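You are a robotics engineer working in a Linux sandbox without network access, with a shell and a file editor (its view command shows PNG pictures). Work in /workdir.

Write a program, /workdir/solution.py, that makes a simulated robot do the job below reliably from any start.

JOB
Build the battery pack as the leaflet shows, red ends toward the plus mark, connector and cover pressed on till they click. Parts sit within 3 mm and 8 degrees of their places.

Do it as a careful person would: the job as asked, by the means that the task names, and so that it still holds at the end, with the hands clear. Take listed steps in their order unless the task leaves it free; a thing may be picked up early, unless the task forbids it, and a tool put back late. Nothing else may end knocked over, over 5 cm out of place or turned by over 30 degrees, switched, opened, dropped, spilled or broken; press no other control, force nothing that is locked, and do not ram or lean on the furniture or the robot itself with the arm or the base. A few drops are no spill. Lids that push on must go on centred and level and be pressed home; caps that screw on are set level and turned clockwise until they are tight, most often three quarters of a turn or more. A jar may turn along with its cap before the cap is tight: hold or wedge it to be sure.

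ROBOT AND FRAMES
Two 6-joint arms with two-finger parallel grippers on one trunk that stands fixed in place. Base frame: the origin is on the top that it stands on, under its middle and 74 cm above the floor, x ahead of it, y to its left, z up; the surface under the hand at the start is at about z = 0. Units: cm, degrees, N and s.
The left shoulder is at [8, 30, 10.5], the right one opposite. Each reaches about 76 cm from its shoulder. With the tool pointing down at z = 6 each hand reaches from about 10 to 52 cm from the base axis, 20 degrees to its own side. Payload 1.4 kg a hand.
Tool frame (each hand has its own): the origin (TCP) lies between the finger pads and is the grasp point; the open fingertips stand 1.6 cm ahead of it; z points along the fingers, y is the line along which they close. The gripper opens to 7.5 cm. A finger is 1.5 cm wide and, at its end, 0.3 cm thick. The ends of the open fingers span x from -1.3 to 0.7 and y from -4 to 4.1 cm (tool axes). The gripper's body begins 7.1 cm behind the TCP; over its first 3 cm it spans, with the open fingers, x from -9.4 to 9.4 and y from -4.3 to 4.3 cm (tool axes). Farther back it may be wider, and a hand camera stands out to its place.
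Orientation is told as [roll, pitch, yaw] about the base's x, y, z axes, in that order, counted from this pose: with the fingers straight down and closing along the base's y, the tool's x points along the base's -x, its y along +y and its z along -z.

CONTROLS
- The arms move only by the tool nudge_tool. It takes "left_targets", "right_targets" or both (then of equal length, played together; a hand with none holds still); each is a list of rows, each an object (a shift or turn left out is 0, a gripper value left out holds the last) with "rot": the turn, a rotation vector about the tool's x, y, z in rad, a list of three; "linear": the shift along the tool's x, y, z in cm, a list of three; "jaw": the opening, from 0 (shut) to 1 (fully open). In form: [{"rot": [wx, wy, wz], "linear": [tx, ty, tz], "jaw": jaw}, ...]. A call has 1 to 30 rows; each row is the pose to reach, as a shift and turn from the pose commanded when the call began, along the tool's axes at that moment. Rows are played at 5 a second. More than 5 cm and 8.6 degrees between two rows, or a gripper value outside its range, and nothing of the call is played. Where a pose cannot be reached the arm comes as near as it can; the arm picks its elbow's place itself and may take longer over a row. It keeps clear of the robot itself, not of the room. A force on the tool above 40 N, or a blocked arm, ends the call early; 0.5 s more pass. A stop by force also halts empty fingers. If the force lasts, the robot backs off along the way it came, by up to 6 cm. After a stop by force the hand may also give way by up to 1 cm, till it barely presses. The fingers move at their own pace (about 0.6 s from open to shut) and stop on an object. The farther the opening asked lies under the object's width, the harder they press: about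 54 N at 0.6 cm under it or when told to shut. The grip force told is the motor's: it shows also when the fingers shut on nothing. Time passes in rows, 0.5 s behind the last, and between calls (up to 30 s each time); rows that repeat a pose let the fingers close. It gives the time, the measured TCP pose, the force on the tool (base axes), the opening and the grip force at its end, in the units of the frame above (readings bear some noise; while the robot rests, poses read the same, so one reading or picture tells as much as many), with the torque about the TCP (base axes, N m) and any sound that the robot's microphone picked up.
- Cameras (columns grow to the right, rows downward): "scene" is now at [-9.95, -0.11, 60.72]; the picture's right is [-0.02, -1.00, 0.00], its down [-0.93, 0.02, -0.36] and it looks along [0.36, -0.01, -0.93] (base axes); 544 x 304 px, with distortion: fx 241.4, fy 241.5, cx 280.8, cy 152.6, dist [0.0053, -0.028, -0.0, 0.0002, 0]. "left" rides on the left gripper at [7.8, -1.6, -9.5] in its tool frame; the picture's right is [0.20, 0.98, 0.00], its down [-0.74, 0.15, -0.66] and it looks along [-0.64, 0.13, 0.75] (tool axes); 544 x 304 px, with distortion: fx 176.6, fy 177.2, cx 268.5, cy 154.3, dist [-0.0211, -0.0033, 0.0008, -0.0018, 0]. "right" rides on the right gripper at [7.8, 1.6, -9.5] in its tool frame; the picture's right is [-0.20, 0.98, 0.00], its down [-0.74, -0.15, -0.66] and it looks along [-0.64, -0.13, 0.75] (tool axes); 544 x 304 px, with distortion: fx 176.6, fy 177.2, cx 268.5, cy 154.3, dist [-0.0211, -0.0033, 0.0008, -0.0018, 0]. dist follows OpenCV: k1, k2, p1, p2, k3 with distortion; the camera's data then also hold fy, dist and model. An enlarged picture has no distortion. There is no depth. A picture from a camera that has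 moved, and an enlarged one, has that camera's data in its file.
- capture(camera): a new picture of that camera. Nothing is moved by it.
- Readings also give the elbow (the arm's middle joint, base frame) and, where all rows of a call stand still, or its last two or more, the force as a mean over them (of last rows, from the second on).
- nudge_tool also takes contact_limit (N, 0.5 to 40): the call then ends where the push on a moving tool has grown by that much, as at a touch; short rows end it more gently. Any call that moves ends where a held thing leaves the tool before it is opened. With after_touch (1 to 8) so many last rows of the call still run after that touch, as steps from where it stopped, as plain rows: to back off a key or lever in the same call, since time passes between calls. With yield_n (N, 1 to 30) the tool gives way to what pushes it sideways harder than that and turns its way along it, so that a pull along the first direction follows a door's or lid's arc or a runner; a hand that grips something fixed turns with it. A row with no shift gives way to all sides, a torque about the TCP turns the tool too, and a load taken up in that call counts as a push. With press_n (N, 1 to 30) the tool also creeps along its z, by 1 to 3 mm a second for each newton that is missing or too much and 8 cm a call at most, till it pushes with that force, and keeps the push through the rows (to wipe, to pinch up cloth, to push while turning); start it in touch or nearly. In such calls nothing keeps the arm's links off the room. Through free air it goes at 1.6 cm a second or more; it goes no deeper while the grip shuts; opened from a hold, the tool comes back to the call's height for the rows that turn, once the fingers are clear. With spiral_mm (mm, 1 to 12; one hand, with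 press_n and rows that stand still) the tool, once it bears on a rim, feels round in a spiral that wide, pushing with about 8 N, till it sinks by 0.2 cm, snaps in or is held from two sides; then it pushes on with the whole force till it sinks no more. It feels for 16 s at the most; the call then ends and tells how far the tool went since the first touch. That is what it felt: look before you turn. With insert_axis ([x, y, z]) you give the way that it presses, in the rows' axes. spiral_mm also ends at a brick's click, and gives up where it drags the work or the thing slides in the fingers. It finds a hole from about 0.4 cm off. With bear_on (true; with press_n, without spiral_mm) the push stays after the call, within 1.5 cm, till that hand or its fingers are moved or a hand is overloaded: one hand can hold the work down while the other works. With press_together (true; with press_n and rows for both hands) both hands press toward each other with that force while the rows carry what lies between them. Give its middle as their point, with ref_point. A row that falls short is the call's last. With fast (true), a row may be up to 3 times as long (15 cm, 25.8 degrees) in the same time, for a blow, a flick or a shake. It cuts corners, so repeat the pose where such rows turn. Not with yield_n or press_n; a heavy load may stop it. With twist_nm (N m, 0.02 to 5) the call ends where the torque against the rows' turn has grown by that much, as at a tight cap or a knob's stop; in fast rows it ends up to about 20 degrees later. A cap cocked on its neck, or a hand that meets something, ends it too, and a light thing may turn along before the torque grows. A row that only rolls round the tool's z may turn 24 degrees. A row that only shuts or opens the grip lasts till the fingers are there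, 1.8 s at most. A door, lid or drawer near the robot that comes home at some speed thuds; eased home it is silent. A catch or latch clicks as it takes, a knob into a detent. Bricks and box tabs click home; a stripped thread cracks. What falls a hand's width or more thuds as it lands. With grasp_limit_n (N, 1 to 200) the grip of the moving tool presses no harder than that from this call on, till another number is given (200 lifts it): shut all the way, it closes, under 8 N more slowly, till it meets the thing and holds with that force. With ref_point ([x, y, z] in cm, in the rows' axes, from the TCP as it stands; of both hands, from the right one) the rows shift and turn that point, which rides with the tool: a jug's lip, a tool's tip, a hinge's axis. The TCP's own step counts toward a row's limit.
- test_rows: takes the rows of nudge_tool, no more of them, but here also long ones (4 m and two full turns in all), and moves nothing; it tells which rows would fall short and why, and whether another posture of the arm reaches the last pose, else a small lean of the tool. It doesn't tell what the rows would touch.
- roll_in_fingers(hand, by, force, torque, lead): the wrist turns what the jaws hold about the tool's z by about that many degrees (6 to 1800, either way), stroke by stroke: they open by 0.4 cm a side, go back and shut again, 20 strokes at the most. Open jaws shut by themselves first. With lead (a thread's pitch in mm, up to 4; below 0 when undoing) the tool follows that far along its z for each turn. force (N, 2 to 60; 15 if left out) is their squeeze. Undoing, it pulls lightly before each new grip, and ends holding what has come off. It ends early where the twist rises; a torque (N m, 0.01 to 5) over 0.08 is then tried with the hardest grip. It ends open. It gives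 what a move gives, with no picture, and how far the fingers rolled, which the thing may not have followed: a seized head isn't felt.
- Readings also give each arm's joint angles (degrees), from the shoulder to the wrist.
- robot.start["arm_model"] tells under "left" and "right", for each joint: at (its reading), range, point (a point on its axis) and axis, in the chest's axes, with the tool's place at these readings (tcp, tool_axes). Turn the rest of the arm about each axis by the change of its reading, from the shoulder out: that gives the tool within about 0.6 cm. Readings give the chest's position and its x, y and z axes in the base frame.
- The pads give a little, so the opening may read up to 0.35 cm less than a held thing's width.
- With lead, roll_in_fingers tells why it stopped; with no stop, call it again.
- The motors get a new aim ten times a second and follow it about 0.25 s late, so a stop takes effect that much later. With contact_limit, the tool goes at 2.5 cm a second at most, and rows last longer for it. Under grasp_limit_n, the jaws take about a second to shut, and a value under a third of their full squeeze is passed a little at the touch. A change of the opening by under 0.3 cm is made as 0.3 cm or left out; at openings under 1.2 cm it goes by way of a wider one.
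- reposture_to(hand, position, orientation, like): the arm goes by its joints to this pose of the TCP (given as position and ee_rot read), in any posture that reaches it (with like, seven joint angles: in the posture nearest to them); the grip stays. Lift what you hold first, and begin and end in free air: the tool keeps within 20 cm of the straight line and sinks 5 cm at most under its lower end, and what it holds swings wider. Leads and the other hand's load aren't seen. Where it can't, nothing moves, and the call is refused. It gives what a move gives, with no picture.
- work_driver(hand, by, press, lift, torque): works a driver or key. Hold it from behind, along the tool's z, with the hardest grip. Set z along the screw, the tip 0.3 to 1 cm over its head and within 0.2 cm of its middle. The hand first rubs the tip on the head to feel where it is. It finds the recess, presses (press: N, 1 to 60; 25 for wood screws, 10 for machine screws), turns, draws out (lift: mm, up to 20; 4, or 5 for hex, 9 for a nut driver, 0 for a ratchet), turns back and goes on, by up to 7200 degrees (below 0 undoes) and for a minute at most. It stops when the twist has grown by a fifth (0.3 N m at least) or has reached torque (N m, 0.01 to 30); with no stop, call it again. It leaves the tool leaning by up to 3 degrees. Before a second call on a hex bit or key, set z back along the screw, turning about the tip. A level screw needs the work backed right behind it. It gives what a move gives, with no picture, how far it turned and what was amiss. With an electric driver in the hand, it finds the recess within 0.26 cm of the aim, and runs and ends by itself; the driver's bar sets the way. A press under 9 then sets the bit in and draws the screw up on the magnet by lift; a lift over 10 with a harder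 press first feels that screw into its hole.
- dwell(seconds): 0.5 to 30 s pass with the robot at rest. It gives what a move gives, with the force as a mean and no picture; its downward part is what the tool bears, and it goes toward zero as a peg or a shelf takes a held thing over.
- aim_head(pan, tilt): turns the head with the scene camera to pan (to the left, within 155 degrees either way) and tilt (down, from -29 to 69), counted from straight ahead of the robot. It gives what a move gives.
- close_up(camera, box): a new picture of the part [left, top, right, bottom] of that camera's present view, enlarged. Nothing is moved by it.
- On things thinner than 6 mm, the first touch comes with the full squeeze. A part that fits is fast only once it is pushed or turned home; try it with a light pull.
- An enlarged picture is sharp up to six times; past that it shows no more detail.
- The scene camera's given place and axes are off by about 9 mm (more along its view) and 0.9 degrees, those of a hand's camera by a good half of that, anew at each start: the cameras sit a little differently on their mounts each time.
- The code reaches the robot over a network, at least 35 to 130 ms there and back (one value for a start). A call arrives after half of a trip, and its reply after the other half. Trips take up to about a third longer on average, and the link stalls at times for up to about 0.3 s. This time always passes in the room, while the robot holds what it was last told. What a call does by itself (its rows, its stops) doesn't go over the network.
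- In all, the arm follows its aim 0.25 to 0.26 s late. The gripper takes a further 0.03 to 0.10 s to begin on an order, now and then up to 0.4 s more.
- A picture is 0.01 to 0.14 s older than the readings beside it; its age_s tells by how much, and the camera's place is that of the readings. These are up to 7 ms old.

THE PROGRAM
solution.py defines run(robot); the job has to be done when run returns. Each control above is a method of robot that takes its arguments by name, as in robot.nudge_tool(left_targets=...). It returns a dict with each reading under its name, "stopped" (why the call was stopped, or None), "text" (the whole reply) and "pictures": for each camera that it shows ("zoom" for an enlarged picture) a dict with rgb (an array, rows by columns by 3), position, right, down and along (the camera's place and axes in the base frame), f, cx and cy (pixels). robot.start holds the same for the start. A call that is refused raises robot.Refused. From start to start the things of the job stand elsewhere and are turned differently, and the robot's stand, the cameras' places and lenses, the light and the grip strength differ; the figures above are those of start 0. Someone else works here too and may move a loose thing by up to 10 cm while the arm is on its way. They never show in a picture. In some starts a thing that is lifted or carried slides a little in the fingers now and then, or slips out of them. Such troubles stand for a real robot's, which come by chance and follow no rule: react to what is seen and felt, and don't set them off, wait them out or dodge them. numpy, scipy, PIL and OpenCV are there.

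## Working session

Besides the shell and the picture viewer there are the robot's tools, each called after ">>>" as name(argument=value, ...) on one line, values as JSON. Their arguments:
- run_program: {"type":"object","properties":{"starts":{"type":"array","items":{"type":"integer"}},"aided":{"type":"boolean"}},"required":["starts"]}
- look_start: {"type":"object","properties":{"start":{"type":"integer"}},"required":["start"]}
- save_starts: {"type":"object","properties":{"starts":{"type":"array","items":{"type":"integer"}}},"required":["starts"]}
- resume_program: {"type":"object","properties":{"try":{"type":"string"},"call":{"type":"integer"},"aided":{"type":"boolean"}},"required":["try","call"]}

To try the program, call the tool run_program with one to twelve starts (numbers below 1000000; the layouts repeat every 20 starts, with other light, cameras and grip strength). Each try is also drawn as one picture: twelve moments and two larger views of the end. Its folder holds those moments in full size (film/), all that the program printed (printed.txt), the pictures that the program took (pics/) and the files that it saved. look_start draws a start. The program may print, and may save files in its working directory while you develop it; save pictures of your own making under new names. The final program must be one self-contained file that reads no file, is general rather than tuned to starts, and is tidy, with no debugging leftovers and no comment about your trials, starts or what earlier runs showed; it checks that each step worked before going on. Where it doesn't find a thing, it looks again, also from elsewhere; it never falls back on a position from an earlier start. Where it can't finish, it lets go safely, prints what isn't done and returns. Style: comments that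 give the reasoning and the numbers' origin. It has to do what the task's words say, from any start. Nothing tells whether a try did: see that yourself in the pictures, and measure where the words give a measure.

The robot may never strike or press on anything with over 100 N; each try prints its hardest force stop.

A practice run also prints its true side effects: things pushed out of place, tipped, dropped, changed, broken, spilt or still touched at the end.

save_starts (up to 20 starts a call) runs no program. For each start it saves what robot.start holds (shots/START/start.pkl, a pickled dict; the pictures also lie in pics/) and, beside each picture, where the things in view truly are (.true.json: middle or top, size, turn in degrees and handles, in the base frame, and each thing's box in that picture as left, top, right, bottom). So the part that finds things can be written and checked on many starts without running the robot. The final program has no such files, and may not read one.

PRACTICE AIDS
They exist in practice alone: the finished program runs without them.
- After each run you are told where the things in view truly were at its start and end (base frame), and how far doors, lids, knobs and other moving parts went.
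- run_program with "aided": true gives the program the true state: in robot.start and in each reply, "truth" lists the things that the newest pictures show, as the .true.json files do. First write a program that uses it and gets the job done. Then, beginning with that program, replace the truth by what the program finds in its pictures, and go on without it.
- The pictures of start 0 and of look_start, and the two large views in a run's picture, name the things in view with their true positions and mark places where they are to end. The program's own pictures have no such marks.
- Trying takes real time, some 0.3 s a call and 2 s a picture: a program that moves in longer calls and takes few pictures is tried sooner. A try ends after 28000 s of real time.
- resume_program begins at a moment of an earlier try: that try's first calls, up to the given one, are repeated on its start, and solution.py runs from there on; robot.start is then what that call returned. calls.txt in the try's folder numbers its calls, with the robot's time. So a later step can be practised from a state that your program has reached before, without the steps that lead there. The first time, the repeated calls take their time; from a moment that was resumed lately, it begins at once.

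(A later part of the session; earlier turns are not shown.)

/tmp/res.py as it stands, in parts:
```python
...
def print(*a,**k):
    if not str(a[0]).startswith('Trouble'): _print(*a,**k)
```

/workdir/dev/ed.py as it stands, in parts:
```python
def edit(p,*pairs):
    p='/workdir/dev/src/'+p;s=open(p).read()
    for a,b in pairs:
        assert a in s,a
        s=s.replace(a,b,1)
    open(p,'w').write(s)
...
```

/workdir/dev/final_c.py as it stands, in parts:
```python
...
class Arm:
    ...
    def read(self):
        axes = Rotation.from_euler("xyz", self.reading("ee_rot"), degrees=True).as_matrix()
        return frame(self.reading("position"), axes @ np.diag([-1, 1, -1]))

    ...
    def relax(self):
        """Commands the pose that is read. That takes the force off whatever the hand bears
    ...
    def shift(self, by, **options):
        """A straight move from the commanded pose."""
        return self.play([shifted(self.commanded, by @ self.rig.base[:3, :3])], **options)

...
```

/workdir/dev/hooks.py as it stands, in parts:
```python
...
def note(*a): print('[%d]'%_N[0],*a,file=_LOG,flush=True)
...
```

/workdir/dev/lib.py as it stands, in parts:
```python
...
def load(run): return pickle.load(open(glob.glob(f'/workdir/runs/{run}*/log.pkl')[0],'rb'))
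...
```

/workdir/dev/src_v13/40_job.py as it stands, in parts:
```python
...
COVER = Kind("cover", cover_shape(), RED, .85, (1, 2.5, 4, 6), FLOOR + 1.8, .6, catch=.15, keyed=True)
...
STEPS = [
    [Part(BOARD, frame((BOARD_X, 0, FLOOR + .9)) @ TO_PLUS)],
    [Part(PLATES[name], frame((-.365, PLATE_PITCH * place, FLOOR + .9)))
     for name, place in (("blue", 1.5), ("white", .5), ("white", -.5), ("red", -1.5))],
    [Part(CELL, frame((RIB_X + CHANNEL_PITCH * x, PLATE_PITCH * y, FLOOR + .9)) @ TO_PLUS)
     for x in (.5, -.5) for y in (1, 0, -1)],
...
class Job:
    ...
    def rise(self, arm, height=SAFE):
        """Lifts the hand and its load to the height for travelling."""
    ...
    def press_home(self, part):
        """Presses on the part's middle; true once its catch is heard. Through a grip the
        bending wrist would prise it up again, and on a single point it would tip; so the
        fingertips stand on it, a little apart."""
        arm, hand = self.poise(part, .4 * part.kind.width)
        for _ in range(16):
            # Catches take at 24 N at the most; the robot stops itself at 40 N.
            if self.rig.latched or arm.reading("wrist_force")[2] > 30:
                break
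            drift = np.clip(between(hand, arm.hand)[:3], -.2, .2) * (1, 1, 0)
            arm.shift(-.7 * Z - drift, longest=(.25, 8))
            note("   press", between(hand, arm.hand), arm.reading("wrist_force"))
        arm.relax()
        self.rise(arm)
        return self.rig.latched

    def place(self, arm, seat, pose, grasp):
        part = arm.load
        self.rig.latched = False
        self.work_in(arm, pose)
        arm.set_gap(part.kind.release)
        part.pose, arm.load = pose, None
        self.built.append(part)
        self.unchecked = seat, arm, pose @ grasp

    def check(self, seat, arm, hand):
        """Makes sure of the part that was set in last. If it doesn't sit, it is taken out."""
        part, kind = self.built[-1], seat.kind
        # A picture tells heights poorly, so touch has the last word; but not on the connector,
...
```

>>> resume_program(try="077_start10668", call=566)

```text
start 10668: the program ran to its end; ended at 730 s after 14 calls; force stops 1, the hardest at 40 N; side effects: pack cover is still touched; picture: runs/078_start10668/film.png
truly, at the start (base frame, cm): battery cell middle [25.9, 12.5, 1.5], turned 90.0 degrees; battery cell middle [25.9, 7.9, 1.5], turned 90.0 degrees; battery cell middle [25.9, 3.3, 1.5], turned 90.0 degrees; battery cell middle [25.9, -1.3, 1.5], turned 90.0 degrees; battery cell middle [25.9, -5.9, 1.5], turned 90.0 degrees; battery cell middle [25.9, -10.5, 1.5], turned 90.0 degrees; blue contact plate middle [25.9, -26.9, 1.4], turned -90.0 degrees; white contact plate middle [25.9, -16.5, 1.4], turned -90.0 degrees; white contact plate middle [25.9, -32.1, 1.4], turned -90.0 degrees; red contact plate middle [25.9, -21.7, 1.4], turned -90.0 degrees; protection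 board middle [31.6, -39.7, 0.9], turned 166.0 degrees; battery connector middle [51.6, -22.3, 0.8], turned -7.0 degrees; battery cover middle [48.0, -5.2, 0.6], turned 82.0 degrees; lid hinge middle [38.9, 31.0, 1.4], turned 0.0 degrees; lid hinge middle [38.9, 26.0, 1.4], turned 0.0 degrees; speaker middle [38.9, 37.3, 1.4], turned -90.0 degrees
truly, at the end (base frame, cm): battery connector middle [38.3, -22.3, 2.0], turned 90.0 degrees; battery cover middle [38.5, -9.9, 2.7], turned -90.0 degrees; memory stick middle [24.6, 40.0, 1.0], turned -90.0 degrees; processor middle [31.4, 41.8, 1.0], turned 0.0 degrees; leaflet middle [64.8, -10.0, 13.3], turned -91.0 degrees; radio card middle [31.4, 35.0, 1.0], turned -90.0 degrees; memory stick middle [24.6, 29.8, 1.0], turned -90.0 degrees; speaker middle [38.9, 42.5, 1.4], turned -90.0 degrees; speaker middle [38.9, 37.3, 1.4], turned -90.0 degrees; port board middle [31.4, 28.5, 1.3], turned -90.0 degrees; coin cell middle [31.4, 23.0, 1.0], turned -90.0 degrees; lid hinge middle [38.9, 31.0, 1.4], turned 0.0 degrees; lid hinge middle [38.9, 26.0, 1.4], turned 0.0 degrees; flat battery middle [47.4, 36.0, 1.3], turned -90.0 degrees
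clock: 713.4
left_position: [16.11, 51.68, 12.07]
left_ee_rot: [-0.2, 0.1, 65.2]
left_wrist_force: [-0.6, 0.0, 0.3]
left_wrist_torque: [0.0, 0.02, 0.03]
left_finger_gap: 0.0
left_grasp_force: 39.9
left_joint angles: [-65.1, 2.5, 0.0, 103.0, 74.6, 89.8, 0.0]
left_elbow: [7.3, 32.9, 36.89]
right_position: [38.09, -9.9, 5.85]
right_ee_rot: [2.7, 17.6, -88.6]
right_wrist_force: [1.2, 0.2, 0.6]
right_wrist_torque: [0.0, -0.01, -0.01]
right_finger_gap: 2.41
right_grasp_force: 0.1
right_joint angles: [19.0, 14.3, 0.0, 109.0, 48.6, 74.1, 109.1]
right_elbow: [14.01, -27.21, 36.1]
right joints allow a turn about the tool's z of: [0.0, -240.0]
chest position: [-0.0, 0.01, 10.49]
chest axes: [[1.0, 0.0, 0.0], [0.0, 1.0, 0.0], [0.0, 0.0, 1.0]]
head pan, tilt: [0.1, 59.9]
0 [38.03, -9.88, 5.63] [2.6, 18.1, -88.5] [0.3, -1.7, 4.7] None []
1 [38.02, -9.82, 5.58] [2.5, 18.7, -88.5] [0.5, -2.7, 9.1] None []
2 [38.03, -9.87, 5.52] [2.4, 19.6, -88.7] [0.0, -4.1, 11.8] None []
3 [38.03, -9.88, 5.46] [2.4, 20.4, -88.7] [-1.2, -5.3, 13.7] None []
4 [38.1, -9.81, 5.31] [3.1, 21.0, -88.5] [-1.2, -7.0, 16.6] None []
5 [38.11, -9.77, 5.26] [3.2, 21.3, -88.5] [-2.7, -7.6, 18.7] None []
6 [38.09, -9.82, 5.24] [3.5, 22.7, -88.3] [-3.7, -9.4, 21.8] None []
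7 [38.14, -9.75, 5.16] [3.5, 23.7, -88.3] [-5.1, -11.2, 24.0] None []
8 [38.12, -9.65, 4.86] [3.3, 24.5, -88.2] [-6.2, -10.2, 25.2] None []
9 [38.23, -9.44, 4.75] [3.5, 26.0, -88.0] [-4.8, -12.3, 29.7] None []
10 [38.28, -9.34, 4.73] [3.6, 27.2, -87.8] [-5.5, -12.7, 29.8] None []
11 [38.36, -9.14, 4.69] [3.9, 28.7, -87.6] [-6.9, -13.6, 31.1] None []
12 [38.5, -8.8, 4.62] [4.2, 30.6, -87.2] [-7.2, -13.6, 32.8] None []
13 [38.22, -8.56, 5.64] [3.4, 33.7, -87.3] [0.1, -1.0, 1.9] stopped in row 3 (right hand): the force on the tool passed its limit at 40 N (the readings are from after the stop); the commanded pose is now the measured one []
```

```bash
cd /workdir && sed -n 470,556p runs/077_start10668/calls.txt | tr '\n' ';' | cut -c1-3500; echo; sed -n 625,645p runs/077_start10668/calls.txt | tr '\n' ';'
cat > solution.py <<'E'
def run(robot):
    r = robot.capture(camera="right")
    for t in r["truth"] if isinstance(r["truth"], list) else r["truth"].items():
        if "cover" in str(t) or "connector" in str(t): print(t)
    robot.close_up(camera="right", box=[100, 40, 460, 300])
    robot.close_up(camera="scene", box=[250, 60, 430, 200])
E
```

```text
470 607.9 s nudge_tool;471 608.9 s nudge_tool;472 609.8 s nudge_tool;473 611.0 s nudge_tool;474 611.0 s close_up;475 612.7 s nudge_tool;476 617.6 s nudge_tool;477 619.4 s nudge_tool;478 621.3 s nudge_tool;479 622.1 s reposture_to;480 623.2 s nudge_tool;481 624.6 s nudge_tool;482 627.2 s nudge_tool;483 627.3 s close_up;484 627.4 s close_up;485 628.9 s nudge_tool;486 630.5 s nudge_tool;487 630.5 s close_up;488 631.8 s nudge_tool;489 632.7 s nudge_tool;490 633.9 s nudge_tool;491 634.0 s close_up;492 635.5 s nudge_tool;493 637.0 s nudge_tool;494 637.8 s reposture_to;495 638.6 s nudge_tool;496 639.5 s nudge_tool;497 644.5 s nudge_tool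;498 644.6 s close_up;499 644.6 s close_up;500 644.7 s close_up;501 644.7 s close_up;502 644.8 s close_up;503 647.1 s nudge_tool;504 647.2 s close_up;505 647.2 s close_up;506 647.3 s close_up;507 647.4 s close_up;508 647.4 s close_up;509 651.0 s nudge_tool;510 652.2 s nudge_tool;511 658.7 s nudge_tool;512 659.8 s aim_head;513 659.9 s close_up;514 659.9 s close_up;515 660.0 s close_up;516 660.0 s close_up;517 660.1 s close_up;518 660.1 s close_up;519 660.2 s close_up;520 660.2 s close_up;521 660.3 s close_up;522 660.3 s close_up;523 669.1 s nudge_tool;524 669.2 s close_up;525 669.2 s close_up;526 670.7 s nudge_tool;527 672.2 s nudge_tool;528 673.2 s nudge_tool;529 673.2 s close_up;530 674.4 s nudge_tool;531 675.4 s nudge_tool;532 676.5 s nudge_tool;533 676.6 s close_up;534 678.1 s nudge_tool;535 684.0 s nudge_tool;536 684.1 s close_up;537 685.8 s nudge_tool;538 685.8 s close_up;539 687.0 s nudge_tool;540 687.9 s nudge_tool;541 688.9 s nudge_tool;542 689.8 s nudge_tool;543 691.5 s nudge_tool;544 693.9 s nudge_tool;545 694.7 s reposture_to;546 695.8 s nudge_tool;547 696.8 s nudge_tool;548 697.7 s nudge_tool;549 697.8 s close_up;550 697.8 s close_up;551 699.2 s nudge_tool;552 699.3 s close_up;553 700.5 s nudge_tool;554 701.7 s nudge_tool;555 702.6 s nudge_tool;556 703.5 s nudge_tool;

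625 782.3 s close_up;626 782.3 s close_up;627 782.4 s close_up;628 782.4 s close_up;629 782.5 s close_up;630 782.5 s close_up;631 782.6 s close_up;632 782.6 s close_up;633 785.1 s nudge_tool;634 790.9 s nudge_tool;635 791.0 s close_up;636 791.0 s close_up;637 793.0 s nudge_tool;638 793.0 s close_up;639 794.2 s nudge_tool;640 795.2 s nudge_tool;641 796.0 s reposture_to;642 796.7 s nudge_tool;643 797.5 s nudge_tool;644 798.6 s nudge_tool;645 804.4 s nudge_tool;
```

>>> resume_program(try="077_start10668", call=566, aided=true)

```text
start 10668: the program ran to its end; ended at 714 s after 3 calls; force stops 0; side effects: none; picture: runs/079_start10668/film.png
truly, at the start (base frame, cm): battery cell middle [25.9, 12.5, 1.5], turned 90.0 degrees; battery cell middle [25.9, 7.9, 1.5], turned 90.0 degrees; battery cell middle [25.9, 3.3, 1.5], turned 90.0 degrees; battery cell middle [25.9, -1.3, 1.5], turned 90.0 degrees; battery cell middle [25.9, -5.9, 1.5], turned 90.0 degrees; battery cell middle [25.9, -10.5, 1.5], turned 90.0 degrees; blue contact plate middle [25.9, -26.9, 1.4], turned -90.0 degrees; white contact plate middle [25.9, -16.5, 1.4], turned -90.0 degrees; white contact plate middle [25.9, -32.1, 1.4], turned -90.0 degrees; red contact plate middle [25.9, -21.7, 1.4], turned -90.0 degrees; protection board middle [31.6, -39.7, 0.9], turned 166.0 degrees; battery connector middle [51.6, -22.3, 0.8], turned -7.0 degrees; battery cover middle [48.0, -5.2, 0.6], turned 82.0 degrees; lid hinge middle [38.9, 31.0, 1.4], turned 0.0 degrees; lid hinge middle [38.9, 26.0, 1.4], turned 0.0 degrees; speaker middle [38.9, 37.3, 1.4], turned -90.0 degrees
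truly, at the end (base frame, cm): battery connector middle [38.3, -22.3, 2.0], turned 90.0 degrees; battery cover middle [38.5, -9.8, 2.9], turned -90.0 degrees; memory stick middle [24.6, 40.0, 1.0], turned -90.0 degrees; processor middle [31.4, 41.8, 1.0], turned 0.0 degrees; radio card middle [31.4, 35.0, 1.0], turned -90.0 degrees; leaflet middle [64.8, -10.0, 13.3], turned -91.0 degrees; memory stick middle [24.6, 29.8, 1.0], turned -90.0 degrees; speaker middle [38.9, 42.5, 1.4], turned -90.0 degrees; speaker middle [38.9, 37.3, 1.4], turned -90.0 degrees; port board middle [31.4, 28.5, 1.3], turned -90.0 degrees; lid hinge middle [38.9, 31.0, 1.4], turned 0.0 degrees; coin cell middle [31.4, 23.0, 1.0], turned -90.0 degrees; lid hinge middle [38.9, 26.0, 1.4], turned 0.0 degrees; flat battery middle [47.4, 36.0, 1.3], turned -90.0 degrees
{'name': 'battery connector', 'centre': [38.3, -22.3, 2.0], 'size': [1.2, 3.6, 1.6], 'yaw': 90.0, 'tilt': 0, 'foot_top_z': [1.2, 2.8]}
{'name': 'battery cover', 'centre': [38.5, -9.8, 2.9], 'size': [22.4, 5.9, 1.2], 'yaw': -90.0, 'tilt': 0, 'foot_top_z': [2.3, 3.5]}
```

```bash
cd /workdir && sed -n 1597,1615p dev/final_c.py; cat > solution.py <<'E'
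import numpy as np
from scipy.spatial.transform import Rotation as R
np.set_printoptions(precision=2, suppress=True)
def run(robot):
    r = robot.start
    side = "right"
    def M(r): return R.from_euler("xyz", r[side + "_ee_rot"], degrees=True).as_matrix() @ np.diag([-1, 1, -1])
    cmd = M(r)
    def show(tag, r):
        t = robot.capture(camera="right")["truth"]
        c = [(x["centre"], x["tilt"], x["yaw"]) for x in t if "cover" in x["name"]]
        print(tag, r[side + "_position"], r[side + "_ee_rot"], r[side + "_wrist_force"], r["stopped"],
              [l for l in r["text"].splitlines() if "heard" in l], c)
    def step(d):
        d = cmd.T @ np.array(d)
        return robot.nudge_tool(**{side + "_targets": [{"linear": list(d * k / 3)} for k in (1, 2, 3)]})
    p0 = np.array(r[side + "_position"])
    for rnd in range(2):
        n = 0
        for i in range(16):
            drift = np.clip(np.array(r[side + "_position"]) - p0, -.2, .2) * (1, 1, 0)
            r = step(np.array([0, 0, -.7]) - drift); n += 1
            show((rnd, i), r)
            if r[side + "_wrist_force"][2] > 30 or "heard" in r["text"]: break
        r = robot.reposture_to(hand=side, position=r[side + "_position"], orientation=r[side + "_ee_rot"], like=r[side + "_joint angles"])
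        show("relax", r)
        cmd = M(r)
        r = step([0, 0, 1.5]); show("up", r)
        p0 = np.array(r[side + "_position"])
E
```

```text
    def park(self, but=None):
        """One arm works at a time, while the other is parked."""
        for arm in self.rig.arms:
            if arm is not but and norm(arm.joints - PARKED) > 10:
                self.swing(arm, PARKED)
        self.busy = but

    def rise(self, arm, height=SAFE):
        """Lifts the hand and its load to the height for travelling."""
        points = carry(arm.hand @ arm.grip, arm.load.kind.shape.box) if arm.load else arm.tips
        arm.shift(max(height + .2 - points[:, 2].min(), 0) * Z, longest=(1.2, 8))
        # A free hand comes to rest within a centimetre of its command.
        if arm.load and norm(between(arm.read, arm.commanded)[:3]) > 1.6:
            arm.relax()
            part = arm.unload()
            arm.set_gap(arm.gap + 1)
            raise Trouble(f"the {part.kind.name} is held back by something", part)

    def step_aside(self, arm, kind, hand):
```

>>> resume_program(try="077_start10668", call=566, aided=true)

```text
start 10668: the program ran to its end; ended at 747 s after 56 calls; force stops 0; side effects: none; picture: runs/080_start10668/film.png
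truly, at the start (base frame, cm): battery cell middle [25.9, 12.5, 1.5], turned 90.0 degrees; battery cell middle [25.9, 7.9, 1.5], turned 90.0 degrees; battery cell middle [25.9, 3.3, 1.5], turned 90.0 degrees; battery cell middle [25.9, -1.3, 1.5], turned 90.0 degrees; battery cell middle [25.9, -5.9, 1.5], turned 90.0 degrees; battery cell middle [25.9, -10.5, 1.5], turned 90.0 degrees; blue contact plate middle [25.9, -26.9, 1.4], turned -90.0 degrees; white contact plate middle [25.9, -16.5, 1.4], turned -90.0 degrees; white contact plate middle [25.9, -32.1, 1.4], turned -90.0 degrees; red contact plate middle [25.9, -21.7, 1.4], turned -90.0 degrees; protection board middle [31.6, -39.7, 0.9], turned 166.0 degrees; battery connector middle [51.6, -22.3, 0.8], turned -7.0 degrees; battery cover middle [48.0, -5.2, 0.6], turned 82.0 degrees; lid hinge middle [38.9, 31.0, 1.4], turned 0.0 degrees; lid hinge middle [38.9, 26.0, 1.4], turned 0.0 degrees; speaker middle [38.9, 37.3, 1.4], turned -90.0 degrees
truly, at the end (base frame, cm): battery cover middle [38.4, -9.9, 2.7], turned -90.0 degrees; memory stick middle [24.6, 40.0, 1.0], turned -90.0 degrees; processor middle [31.4, 41.8, 1.0], turned 0.0 degrees; radio card middle [31.4, 35.0, 1.0], turned -90.0 degrees; leaflet middle [64.8, -10.0, 13.3], turned -91.0 degrees; memory stick middle [24.6, 29.8, 1.0], turned -90.0 degrees; speaker middle [38.9, 42.5, 1.4], turned -90.0 degrees; speaker middle [38.9, 37.3, 1.4], turned -90.0 degrees; port board middle [31.4, 28.5, 1.3], turned -90.0 degrees; lid hinge middle [38.9, 31.0, 1.4], turned 0.0 degrees; coin cell middle [31.4, 23.0, 1.0], turned -90.0 degrees; lid hinge middle [38.9, 26.0, 1.4], turned 0.0 degrees; flat battery middle [47.4, 36.0, 1.3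], turned -90.0 degrees
 [2.7, 20.6, -88.6] [-2.0, -6.6, 15.9] None [] [([38.5, -9.8, 2.7], 0, -90.0)]
(0, 5) [38.11, -9.86, 5.25] [2.6, 21.6, -88.6] [-2.9, -9.1, 20.5] None [] [([38.5, -9.8, 2.7], 0, -90.0)]
(0, 6) [38.12, -9.83, 5.23] [3.1, 22.4, -88.4] [-4.6, -9.4, 19.6] None [] [([38.5, -9.8, 2.7], 0, -90.0)]
(0, 7) [38.16, -9.72, 5.14] [3.3, 23.6, -88.2] [-6.0, -9.8, 24.6] None [] [([38.5, -9.8, 2.7], 0, -90.0)]
(0, 8) [38.15, -9.71, 4.87] [3.1, 24.9, -88.2] [-5.5, -11.1, 26.8] None [] [([38.5, -9.8, 2.7], 0, -90.0)]
(0, 9) [38.19, -9.65, 4.75] [3.3, 26.3, -87.9] [-6.3, -11.9, 27.7] None [] [([38.5, -9.8, 2.7], 0, -90.0)]
(0, 10) [38.21, -9.57, 4.72] [3.5, 27.4, -87.8] [-6.1, -11.9, 28.9] None [] [([38.5, -9.8, 2.7], 0, -90.0)]
(0, 11) [38.25, -9.47, 4.67] [3.9, 28.9, -87.6] [-7.1, -13.1, 30.7] None [] [([38.5, -9.8, 2.7], 0, -90.0)]
relax [38.25, -9.34, 5.63] [4.3, 30.4, -87.2] [-1.1, 0.0, 2.1] None [] [([38.5, -9.9, 2.7], 0, -90.0)]
up [38.14, -9.35, 5.95] [3.4, 29.3, -87.7] [0.5, 0.2, -0.6] None [] [([38.5, -9.9, 2.7], 0, -90.0)]
(1, 0) [38.34, -9.34, 5.76] [4.1, 29.4, -87.4] [-0.7, -1.2, 1.2] None [] [([38.5, -9.9, 2.7], 0, -90.0)]
(1, 1) [38.3, -9.31, 5.63] [4.5, 29.7, -87.1] [1.6, -0.6, 2.5] None [] [([38.5, -9.8, 2.7], 0, -90.0)]
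(1, 2) [38.26, -9.22, 5.58] [5.3, 30.5, -86.7] [1.5, -1.1, 5.3] None [] [([38.5, -9.8, 2.7], 0, -90.0)]
(1, 3) [38.26, -9.26, 5.5] [5.7, 32.0, -86.7] [-1.8, -5.4, 7.5] None [] [([38.5, -9.8, 2.7], 0, -90.0)]
(1, 4) [38.25, -9.25, 5.45] [6.0, 33.1, -86.5] [-0.6, -6.0, 12.3] None [] [([38.5, -9.8, 2.7], 0, -90.0)]
(1, 5) [38.26, -9.19, 5.39] [6.3, 33.7, -86.2] [-2.7, -6.1, 12.2] None [] [([38.5, -9.8, 2.7], 0, -90.0)]
(1, 6) [38.25, -9.09, 5.35] [7.3, 35.7, -85.5] [-2.4, -6.0, 15.2] None [] [([38.5, -9.8, 2.7], 0, -90.0)]
(1, 7) [38.24, -9.12, 5.31] [7.6, 36.8, -85.0] [-2.0, -6.0, 15.9] None [] [([38.5, -9.8, 2.7], 0, -90.0)]
(1, 8) [38.23, -9.16, 5.26] [7.9, 37.9, -84.7] [-3.3, -6.9, 20.7] None [] [([38.5, -9.8, 2.7], 0, -90.0)]
(1, 9) [38.22, -9.18, 5.22] [8.1, 38.0, -84.6] [-3.0, -5.5, 26.1] None [] [([38.5, -9.8, 2.7], 0, -90.0)]
(1, 10) [38.16, -9.19, 4.89] [7.8, 37.9, -84.8] [-2.7, -5.1, 30.0] None [] [([38.5, -9.8, 2.7], 0, -90.0)]
(1, 11) [38.02, -9.27, 4.68] [7.4, 37.9, -85.1] [-4.3, -4.9, 32.7] None [] [([38.5, -9.8, 2.7], 0, -90.0)]
relax [38.32, -9.19, 5.71] [8.4, 38.9, -84.6] [-0.2, -1.4, 4.3] None [] [([38.5, -9.8, 2.8], 0, -90.0)]
up [37.87, -9.28, 5.76] [7.0, 38.1, -85.5] [0.9, 0.7, -0.9] None [] [([38.4, -9.9, 2.7], 0, -90.0)]
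```

```bash
cd /workdir && head -8 runs/080_start10668/printed.txt; ls runs/080_start10668/pics | head -5; grep -h "heard" -r runs/0[67]*/notes.txt 2>/dev/null | sed 's/.*heard:/heard:/' | cut -c1-80 | sort | uniq -c | sort -rn | head -20
```

```text
(0, 0) [38.03, -9.88, 5.63] [2.6, 18.1, -88.5] [0.3, -1.7, 4.7] None [] [([38.5, -9.8, 2.9], 0, -90.0)]
(0, 1) [38.01, -9.85, 5.58] [2.5, 18.8, -88.5] [-1.0, -2.3, 8.3] None [] [([38.5, -9.8, 2.9], 0, -90.0)]
(0, 2) [38.04, -9.9, 5.53] [2.4, 19.6, -88.6] [-0.9, -3.7, 10.7] None [] [([38.5, -9.8, 2.9], 0, -90.0)]
(0, 3) [38.04, -9.9, 5.45] [2.3, 20.2, -88.7] [-2.2, -4.9, 14.2] None [] [([38.5, -9.8, 2.9], 0, -90.0)]
(0, 4) [38.13, -9.83, 5.3] [2.7, 20.6, -88.6] [-2.0, -6.6, 15.9] None [] [([38.5, -9.8, 2.7], 0, -90.0)]
(0, 5) [38.11, -9.86, 5.25] [2.6, 21.6, -88.6] [-2.9, -9.1, 20.5] None [] [([38.5, -9.8, 2.7], 0, -90.0)]
(0, 6) [38.12, -9.83, 5.23] [3.1, 22.4, -88.4] [-4.6, -9.4, 19.6] None [] [([38.5, -9.8, 2.7], 0, -90.0)]
(0, 7) [38.16, -9.72, 5.14] [3.3, 23.6, -88.2] [-6.0, -9.8, 24.6] None [] [([38.5, -9.8, 2.7], 0, -90.0)]
616_right.json
616_right.png
618_right.json
618_right.png
620_right.json
    172 heard: snap
      1 heard: thud | stopped in row 6 (left hand): the held thing left the tool; the co
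```

```bash
cd /workdir && cat > solution.py <<'E'
import numpy as np
from scipy.spatial.transform import Rotation as R
np.set_printoptions(precision=2, suppress=True)
def run(robot):
    r = robot.start
    side = "right"
    def M(r): return R.from_euler("xyz", r[side + "_ee_rot"], degrees=True).as_matrix() @ np.diag([-1, 1, -1])
    cmd = M(r)
    def heard(r): return [l for l in r["text"].splitlines() if "heard" in l]
    def show(tag, r):
        c0 = robot.capture(camera="right")
        c = [(x["centre"], x["tilt"], x["yaw"]) for x in c0["truth"] if "cover" in x["name"]]
        print(tag, r[side + "_position"], r[side + "_ee_rot"], r[side + "_wrist_force"], r["stopped"], heard(r), heard(c0), c)
    def step(d, rot=(0, 0, 0)):
        d = cmd.T @ np.array(d); w = cmd.T @ np.radians(rot)
        return robot.nudge_tool(**{side + "_targets": [{"linear": list(d * k / 3), "rot": list(w * k / 3)} for k in (1, 2, 3)]})
    p0 = np.array(r[side + "_position"])
    for i in range(6):
        drift = np.clip(np.array(r[side + "_position"]) - p0, -.2, .2) * (1, 1, 0)
        r = step(np.array([0, 0, -.7]) - drift)
        show(i, r)
    for d in ([1, 0, 0], [1, 0, 0], [-2, 0, 0], [-1, 0, 0], [-1, 0, 0], [2, 0, 0], [0, 1, 0], [0, 1, 0], [0, -2, 0], [0, -1, 0], [0, -1, 0], [0, -1, 0], [0, 3, 0]):
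        r = step(d); show(d, r)
    r = robot.reposture_to(hand=side, position=r[side + "_position"], orientation=r[side + "_ee_rot"], like=r[side + "_joint angles"])
    show("relax", r)
    cmd = M(r)
    r = step([0, 0, 3]); show("up", r)
E
```

```text
(no output)
```

>>> resume_program(try="077_start10668", call=566, aided=true)

```text
start 10668: the program ran to its end; ended at 738 s after 42 calls; force stops 0; side effects: none; picture: runs/081_start10668/film.png
truly, at the start (base frame, cm): battery cell middle [25.9, 12.5, 1.5], turned 90.0 degrees; battery cell middle [25.9, 7.9, 1.5], turned 90.0 degrees; battery cell middle [25.9, 3.3, 1.5], turned 90.0 degrees; battery cell middle [25.9, -1.3, 1.5], turned 90.0 degrees; battery cell middle [25.9, -5.9, 1.5], turned 90.0 degrees; battery cell middle [25.9, -10.5, 1.5], turned 90.0 degrees; blue contact plate middle [25.9, -26.9, 1.4], turned -90.0 degrees; white contact plate middle [25.9, -16.5, 1.4], turned -90.0 degrees; white contact plate middle [25.9, -32.1, 1.4], turned -90.0 degrees; red contact plate middle [25.9, -21.7, 1.4], turned -90.0 degrees; protection board middle [31.6, -39.7, 0.9], turned 166.0 degrees; battery connector middle [51.6, -22.3, 0.8], turned -7.0 degrees; battery cover middle [48.0, -5.2, 0.6], turned 82.0 degrees; lid hinge middle [38.9, 31.0, 1.4], turned 0.0 degrees; lid hinge middle [38.9, 26.0, 1.4], turned 0.0 degrees; speaker middle [38.9, 37.3, 1.4], turned -90.0 degrees
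truly, at the end (base frame, cm): battery connector middle [38.3, -22.3, 2.0], turned 90.0 degrees; battery cover middle [38.3, -10.0, 2.8], turned -90.0 degrees; memory stick middle [24.6, 40.0, 1.0], turned -90.0 degrees; processor middle [31.4, 41.8, 1.0], turned 0.0 degrees; leaflet middle [64.8, -10.0, 13.3], turned -91.0 degrees; radio card middle [31.4, 35.0, 1.0], turned -90.0 degrees; memory stick middle [24.6, 29.8, 1.0], turned -90.0 degrees; speaker middle [38.9, 42.5, 1.4], turned -90.0 degrees; speaker middle [38.9, 37.3, 1.4], turned -90.0 degrees; port board middle [31.4, 28.5, 1.3], turned -90.0 degrees; lid hinge middle [38.9, 31.0, 1.4], turned 0.0 degrees; coin cell middle [31.4, 23.0, 1.0], turned -90.0 degrees; lid hinge middle [38.9, 26.0, 1.4], turned 0.0 degrees; flat battery middle [47.4, 36.0, 1.3], turned -90.0 degrees
0 [38.03, -9.88, 5.63] [2.6, 18.1, -88.5] [0.3, -1.7, 4.7] None [] [] [([38.5, -9.8, 2.9], 0, -90.0)]
1 [38.01, -9.85, 5.58] [2.5, 18.8, -88.5] [-1.0, -2.3, 8.3] None [] [] [([38.5, -9.8, 2.9], 0, -90.0)]
2 [38.04, -9.9, 5.53] [2.4, 19.6, -88.6] [-0.9, -3.7, 10.7] None [] [] [([38.5, -9.8, 2.9], 0, -90.0)]
3 [38.04, -9.9, 5.45] [2.3, 20.2, -88.7] [-2.2, -4.9, 14.2] None [] [] [([38.5, -9.8, 2.9], 0, -90.0)]
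4 [38.13, -9.83, 5.3] [2.7, 20.6, -88.6] [-2.0, -6.6, 15.9] None [] [] [([38.5, -9.8, 2.7], 0, -90.0)]
5 [38.11, -9.86, 5.25] [2.6, 21.6, -88.6] [-2.9, -9.1, 20.5] None [] [] [([38.5, -9.8, 2.7], 0, -90.0)]
[1, 0, 0] [38.38, -9.64, 5.23] [1.9, 22.2, -88.1] [-5.7, -6.6, 15.5] None [] [] [([38.5, -9.8, 2.7], 0, -90.0)]
[1, 0, 0] [38.92, -9.23, 5.22] [1.2, 23.0, -87.5] [-8.7, -5.4, 15.3] None [] [] [([38.5, -9.8, 2.7], 0, -90.0)]
[-2, 0, 0] [38.81, -9.2, 5.33] [4.2, 24.0, -87.5] [-0.7, -5.0, 15.5] None [] [] [([38.5, -9.8, 2.7], 0, -90.0)]
[-1, 0, 0] [38.68, -9.18, 5.4] [6.3, 24.0, -87.4] [0.1, -6.1, 14.7] None [] [] [([38.5, -9.8, 2.7], 0, -90.0)]
[-1, 0, 0] [38.58, -9.13, 5.51] [8.6, 23.7, -87.1] [1.0, -5.8, 14.3] None [] [] [([38.5, -9.8, 2.7], 0, -90.0)]
[2, 0, 0] [38.79, -9.19, 5.34] [5.0, 23.3, -87.7] [-3.9, -5.4, 15.0] None [] [] [([38.5, -9.8, 2.7], 0, -90.0)]
[0, 1, 0] [38.86, -8.8, 5.33] [4.7, 22.9, -88.0] [-3.0, -8.6, 15.5] None [] [] [([38.5, -9.8, 2.7], 0, -90.0)]
[0, 1, 0] [39.08, -7.96, 5.38] [4.9, 22.2, -88.2] [-3.5, -9.2, 15.5] None [] [] [([38.5, -9.8, 2.7], 0, -90.0)]
[0, -2, 0] [39.11, -8.25, 5.4] [5.5, 24.6, -87.1] [0.5, -0.6, 13.1] None [] [] [([38.5, -9.8, 2.7], 0, -90.0)]
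[0, -1, 0] [39.19, -8.52, 5.44] [6.1, 26.0, -86.1] [-0.1, 3.5, 10.8] None [] [] [([38.5, -9.8, 2.7], 0, -90.0)]
[0, -1, 0] [39.23, -9.07, 5.45] [6.8, 27.3, -85.3] [1.5, 4.7, 10.3] None ['heard: snap'] [] [([38.5, -10.1, 2.7], 0, -90.0)]
[0, -1, 0] [39.23, -9.78, 5.42] [7.1, 27.8, -84.8] [0.5, 5.3, 8.0] None [] [] [([38.5, -10.1, 2.7], 0, -90.0)]
[0, 3, 0] [39.2, -9.16, 5.34] [5.2, 23.9, -87.6] [-2.7, -9.3, 15.0] None [] [] [([38.4, -10.1, 2.7], 0, -90.0)]
relax [39.24, -9.16, 5.72] [5.3, 24.7, -87.5] [0.9, 0.8, 0.4] None [] [] [([38.4, -10.1, 2.7], 0, -90.0)]
up [38.96, -9.09, 7.97] [4.9, 24.3, -87.5] [-0.4, -0.2, -1.8] None [] [] [([38.3, -10.0, 2.8], 0, -90.0)]
```

```bash
cd /workdir && cp dev/final_c.py solution.py && diff -r dev/src dev/src_v13 && echo same; ls -d runs/07[0-7]* | while read d; do [ -f $d/states.pkl ] && echo -n "$d "; done; echo; ls -d runs/06* | while read d; do [ -f $d/states.pkl ] && echo -n "$d "; done; echo; cat dev/ed.py; cat dev/misseat.py; cat dev/coverbias.py | head -30; sed -n 1,27p solution.py; sed -n 84,96p solution.py; sed -n 219,310p solution.py
```

```text
same
runs/071_start8024 runs/071_start8025 runs/071_start8027 runs/071_start8030 runs/071_start8033 runs/071_start8034 runs/071_start8037 runs/071_start8038 runs/072_start8042 runs/072_start8044 runs/072_start8045 runs/072_start8047 runs/072_start8051 runs/072_start8054 runs/073_start8062 runs/073_start8065 runs/073_start8067 runs/073_start8070 runs/073_start8074 runs/073_start8078 runs/074_start8082 runs/074_start8087 runs/074_start8090 runs/074_start8098 runs/076_start10336 runs/076_start10442 
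runs/060_start6028 runs/060_start6031 runs/060_start6033 runs/060_start6040 runs/060_start6079 runs/060_start6080 runs/060_start6099 runs/060_start6100 runs/060_start6120 runs/060_start6140 runs/060_start6160 runs/060_start6180 runs/061_start7000 runs/061_start7001 runs/061_start7002 runs/061_start7003 runs/061_start7004 runs/061_start7005 runs/061_start7006 runs/061_start7007 runs/061_start7008 runs/061_start7009 runs/061_start7010 runs/061_start7019 runs/062_start6160 runs/062_start6180 runs/062_start7000 runs/062_start7002 runs/062_start7020 runs/062_start7039 runs/062_start7040 runs/062_start7059 runs/062_start7060 runs/062_start7079 runs/062_start7080 runs/062_start7100 runs/063_start7060 runs/063_start7101 runs/063_start7102 runs/063_start7103 runs/063_start7104 runs/063_start7105 runs/063_start7106 runs/063_start7107 runs/063_start7108 runs/063_start7109 runs/063_start7110 runs/063_start7111 runs/064_start7060 runs/064_start7109 runs/064_start7112 runs/064_start7113 runs/064_start7114 runs/064_start7115 runs/064_start7116 runs/064_start7117 runs/064_start7118 runs/064_start7119 runs/064_start7120 runs/064_start7123 runs/065_start7060 runs/065_start8000 runs/065_start8001 runs/065_start8002 runs/065_start8003 runs/065_start8006 runs/065_start8008 runs/065_start8009 runs/065_start8012 runs/065_start8015 runs/065_start8016 runs/065_start8019 runs/067_start10042 runs/067_start10168 runs/067_start8019 
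def edit(p,*pairs):
    p='/workdir/dev/src/'+p;s=open(p).read()
    for a,b in pairs:
        assert a in s,a
        s=s.replace(a,b,1)
    open(p,'w').write(s)
def block(p,start,end,new):
    p='/workdir/dev/src/'+p;s=open(p).read()
    i=s.index(start);j=s.index(end,i) if end else len(s);open(p,'w').write(s[:i]+new+s[j:])
_wi=Job.work_in; _MS=[0]
def _w(self,arm,pose):
    if arm.load.kind is COVER and not _MS[0]:
        _MS[0]=1; rng=np.random.default_rng(int(abs(self.rig.base[0,3])*1e4))
        off=np.array([(0,.75,0),(0,-.75,0),(.6,0,0),(-.6,.3,0)])[rng.integers(4)]; note('MISSEAT',off)
        p=COVER.proud; COVER.proud=2
        try: return _wi(self,arm,shifted(pose,off))
        finally: COVER.proud=p
    return _wi(self,arm,pose)
Job.work_in=_w
exec(open('/workdir/dev/lib.py').read())
rows=[]
for r in sorted(sum((glob.glob(f'/workdir/runs/{a}_start*') for a in sys.argv[1:]),[])):
    s=int(r.split('start')[1]);C=pickle.load(open(r+'/calls.pkl','rb'));cx,cy=LAYOUT[s%20];last=None
    for i,c in enumerate(C[:-1]):
        if c[0]=='close_up' and C[i+1][0]=='nudge_tool' and C[i+1][2].get('est') and C[i+1][2]['est'][0][0]=='cover' and c[2].get('est'):
            tr=[t for t in c[2].get('truth',[]) if 'cover' in t['name']]
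            if not tr: continue
            t=np.array(tr[0]['centre'])-(cx-.3,cy,0)
            if abs(t[1])>1.2 or abs(t[0])>1 or t[2]>4.6: continue
            # the look's result shows in the next call's grip; the hand is taken from the fit
            rows.append((r[-13:],i+1,t))
out=[]
for name,n,t in rows:
    F=pickle.load(open(glob.glob('/workdir/runs/*'+name)[0]+'/fits.pkl','rb')) if not out or out[-1][0]!=name else F
    f=[f for f in F if f['n']==n and f['shape']=='cover']
    if f: f=f[-1];side=np.sign(f['view'][1,3]-f['pose'][1,3]);e=f['pose'][:3,3]-t;out.append((name,side,abs(f['view'][1,3]-f['pose'][1,3]),*e,f['q']))
A=np.array([o[1:] for o in out])
for side in (1,-1):
  for lo,hi in((0,11),(11,20)):
    a=A[(A[:,0]==side)&(A[:,1]>lo)&(A[:,1]<=hi)]
    if len(a): print('camera at',side,(lo,hi),len(a),'est-true',a[:,2:5].mean(0).round(2),'sd',a[:,2:5].std(0).round(2),'q',a[:,5].mean().round(2))
"""Builds the battery pack: board, four contact plates, six cells, connector, cover.

The seats leave about half a millimetre of play and the arms are read some millimetres
wrong, so nothing is placed by the readings alone. Shape models of the jig and the parts
are fitted to the edges in enlarged pictures; the hand camera then tells where the held
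part stands over its seat, and the arm is corrected until both agree.

All poses are 4 x 4 matrices in the jig's frame: origin on the table under the middle of
the case, z up, y along the case toward the minus mark. Units: cm, degrees, N.
"""
import contextlib
import functools
import itertools
import re

import cv2
import numpy as np
from scipy.optimize import linear_sum_assignment
from scipy.spatial import ConvexHull
from scipy.spatial.distance import cdist
from scipy.spatial.transform import Rotation

X, Y, Z = np.eye(3)
HERE = np.eye(4)
inv = np.linalg.inv
norm = np.linalg.norm

def angle(a, b):
    return np.degrees(np.arccos(np.clip(unit(a) @ unit(b), -1, 1)))


# ------------------------------------------------------------------------------ shapes

# Colours of upward faces as the cameras show them, with the table counted as 1, 1, 1.
TABLE, WHITE, PAPER, STEEL = (1, 1, 1), (1.15, 1.2, 1.3), (1.15, 1.2, 1.28), (1, 1, 1.05)
BLACK, DARK, PINK = (.33, .34, .38), (.2, .2, .22), (1.08, .84, 1.01)
JIG_BLUE, BLUE, RED = (.2, .6, 1), (.35, .5, 1.04), (1.02, .32, .31)
TEAL, GREEN, YELLOW, OCHRE = (.32, .85, .85), (.33, .58, .44), (1.15, .88, .25), (.6, .45, .13)


def lit(colour, normal, rays=None, ground=None):
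    """The light comes from above: upright faces show about half as bright. Seen at a
    grazing angle a face mirrors the shaded ground behind it (Schlick's rule)."""
    colour = colour * (.5 + .5 * np.clip(normal[:, 2:], -.3, 1))
    if ground is None:
        return colour
    mirrored = (1 - np.abs(np.sum(normal * rays, 1, keepdims=True))) ** 5
    return colour + mirrored * (.8 * ground - colour)


# The jig and the case, measured from enlarged pictures taken all round them.
JIG_TOP, FLOOR, RIM = 1.02, 1.2, 2.1
RIB_X, CHANNEL_PITCH, PLATE_PITCH = -.372, 2.2, 7.1
BOARD_X, SOCKET_Y, SOCKET_RIM = 2.4, -12.35, 1.7


def rib(x, y, top=RIM, lead=(1, 1, 1, 1)):
    """A wall of the case, with a lead-in of 0.09 x 0.14 on its -x, +x, -y, +y sides."""
    x, y, cut = sorted(x), sorted(y), .09 * np.array(lead)
    crest = (x[0] + cut[0], x[1] - cut[1]), (y[0] + cut[2], y[1] - cut[3]), (top,)
    return Solid([*itertools.product(x, y, (FLOOR, top - .14)), *itertools.product(*crest)], BLACK)


def jig_shape():
    ink = (JIG_TOP, JIG_TOP + .003)
    solids = [box((-5.08, 4.35), (-14.49, 14.49), (0, JIG_TOP), JIG_BLUE, radius=.25, plain=True),
              box((-4.77, -3.37), (-11.453, -9.853), ink, RED, is_print=True),
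              box((-3.946, -3.546), (10.257, 11.091), ink, WHITE, is_print=True),
              box((-2.95, 2.95), (-13.25, 11.2), (JIG_TOP, FLOOR), BLACK),
              box((1.975, 2.105), (-10.9, 10.9), (FLOOR, 1.88), BLACK)]
    solids += [prism(2, ink, (x, y), .304, STEEL, sides=16, is_print=True)
               for x in (-4.518, 3.785) for y in (-13.92, 13.92)]
    for x in RIB_X + CHANNEL_PITCH * np.arange(-1, 2):
        for y in PLATE_PITCH * np.arange(-1, 2):
            solids.append(rib((x - .154, x + .154), (y - 3.312, y + 3.312)))
    for s in (-1, 1):
        inward = (s > 0, s < 0)
        solids += [rib((2.7 * s, 2.95 * s), (-11.2, 11.2), lead=inward + (0, 0)),
                   rib((-2.7, 2.7), (10.9 * s, 11.2 * s), lead=(0, 0) + inward),
                   rib((2.105, 2.7), (6.06 * s, 6.675 * s), lead=(0, 0) + inward)]
        for t in (-1, 1):
            solids += [rib((1.2 * s, 1.8 * s), SOCKET_Y + t * np.array([.636, .848]),
                           SOCKET_RIM, (0, 0, t > 0, t < 0)),
                       rib((1.835 * s, 2.047 * s), SOCKET_Y + t * np.array([.3, .6]),
                           SOCKET_RIM, inward + (0, 0))]
    return Shape(solids)


# Every part has its origin in its middle, x along its length and z up as it is built in;
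# the fingers close along its y. The red end of a cell and of the cover is at +x.

def board_shape():
    chips = [box((x - w / 2, x + w / 2), (-.225, .225), (-h / 2, h / 2), DARK, radius=.02)
             for x, w, h in ((0, 1.2, 1), (2.4, .7, .6), (-2.4, .7, .6), (4.5, .9, .5), (-4.5, .9, .5))]
    return Shape([centred((12, .2, 1.8), GREEN, radius=.03), *chips])


def plate_shape(colour):
    return Shape([centred((4.5, .34, 1.8), colour, radius=.04),
                  centred((3.4, .39, .7), STEEL, plain=True)])


def cell_shape():
    return Shape([prism(0, (-3.2, 2.1), (0, 0), .91, TEAL),
                  prism(0, (2.1, 3.145), (0, 0), .91, RED),
                  prism(0, (3.145, 3.25), (0, 0), .38, STEEL, plain=True),
                  prism(0, (-3.22, -3.2), (0, 0), .65, STEEL, plain=True)])


def connector_shape():
    slots = [box((x - .046, x + .046), (-.44, .44), (.8, .805), OCHRE, is_print=True)
             for x in .45 * np.arange(-3, 4)]
    return Shape([centred((3.6, 1.2, 1.6), YELLOW, radius=.1, plain=True), *slots])


def cover_shape():
    return Shape([centred((22.4, 5.89, 1.2), BLACK, radius=.04, plain=True),
                  box((-8, 4.03), (-2.005, 2.005), (.6, .605), PAPER, is_print=True),
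                  box((8.02, 10.03), (-2.51, 2.51), (.6, .605), RED, is_print=True)])


JIG = jig_shape()
CASE = Shape([solid for solid in JIG.solids if tuple(solid.colour) == BLACK])
BED = Shape([solid for solid in JIG.solids if solid not in CASE.solids])
TABLE_TOP = Shape([box((-200, 200), (-200, 200), (-1, 0), TABLE)]), HERE


# The hand in its tool frame, measured from its own camera's pictures at several openings.
TIP, TIP_X = 1.6, (-.85, .25)
TIP_MIDDLE = np.array([np.mean(TIP_X), 0, TIP])
```

```bash
cd /workdir && cp -r dev/src dev/src_v14_pre && python3 - <<'E'
exec(open('/workdir/dev/ed.py').read())
edit('40_job.py',('''            arm.shift(-.7 * Z - drift, longest=(.25, 8))
        arm.relax()
        self.rise(arm)
        return self.rig.latched
''','''            arm.shift(-.7 * Z - drift, longest=(.25, 8))
        arm.relax()
        if part.kind is COVER and not self.rig.latched:
            self.slide_home(arm)
        self.rise(arm)
        return self.rig.latched

    def slide_home(self, arm):
        """The cover has 0.2 cm of play to each side, and its catch takes only near the middle
        of that. So the fingertips bear on it with about 12 N and slide it along the case,
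        to and fro, till the catch is heard."""
        arm.shift(-3 * Z, longest=(.25, 8))
        for way in np.repeat((-1, 1, -1), (3, 6, 3)):
            if self.rig.latched:
                break
            arm.shift(way * Y, longest=(.35, 8))
        arm.relax()
'''))
E
grep -n "STEPS" dev/src/*.py
cat > dev/corner.py <<'E'
_ALL=list(STEPS)
_ji2=Job.__init__
def _ji3(self,robot):
    _ji2(self,robot); self.open=[s for s in self.open if s.kind is COVER]
Job.__init__=_ji3
_wi=Job.work_in; _MS=[0]
def _w(self,arm,pose):
    _wi(self,arm,pose)
    if arm.load.kind is COVER and not _MS[0]:
        _MS[0]=1; rng=np.random.default_rng(int(abs(self.rig.base[0,3])*1e5))
        off=np.array([*rng.choice((-1,1),2),0])*1.3; note('CORNER',off)
        arm.shift(off-.2*Z,longest=(.3,8)); arm.relax()
Job.work_in=_w
_sh=Job.slide_home
def _s2(self,arm):
    n=_N[0]; _sh(self,arm); print('slide',_N[0]-n,'calls ->',self.rig.latched,[np.round(c[2][arm.side+'_wrist_force']).tolist() for c in _CALLS[n:]])
Job.slide_home=_s2
E
./mk.sh dev/corner.py
```

```text
dev/src/40_job.py:83:STEPS = [
dev/src/40_job.py:116:        self.open = [seat for step in STEPS for seat in step]
dev/src/40_job.py:283:        poses = np.array([seat.pose for seat in STEPS[2]])
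dev/src/40_job.py:952:        seats = next(seats for step in STEPS if (seats := [seat for seat in step if seat in self.open]))
Traceback (most recent call last):
  File "<stdin>", line 2, in <module>
  File "<string>", line 4, in edit
AssertionError:             arm.shift(-.7 * Z - drift, longest=(.25, 8))
        arm.relax()
        self.rise(arm)
        return self.rig.latched

Traceback (most recent call last):
  File "<stdin>", line 2, in <module>
  File "/workdir/solution.py", line 2204, in <module>
    _sh=Job.slide_home
        ^^^^^^^^^^^^^^
AttributeError: type object 'Job' has no attribute 'slide_home'
```

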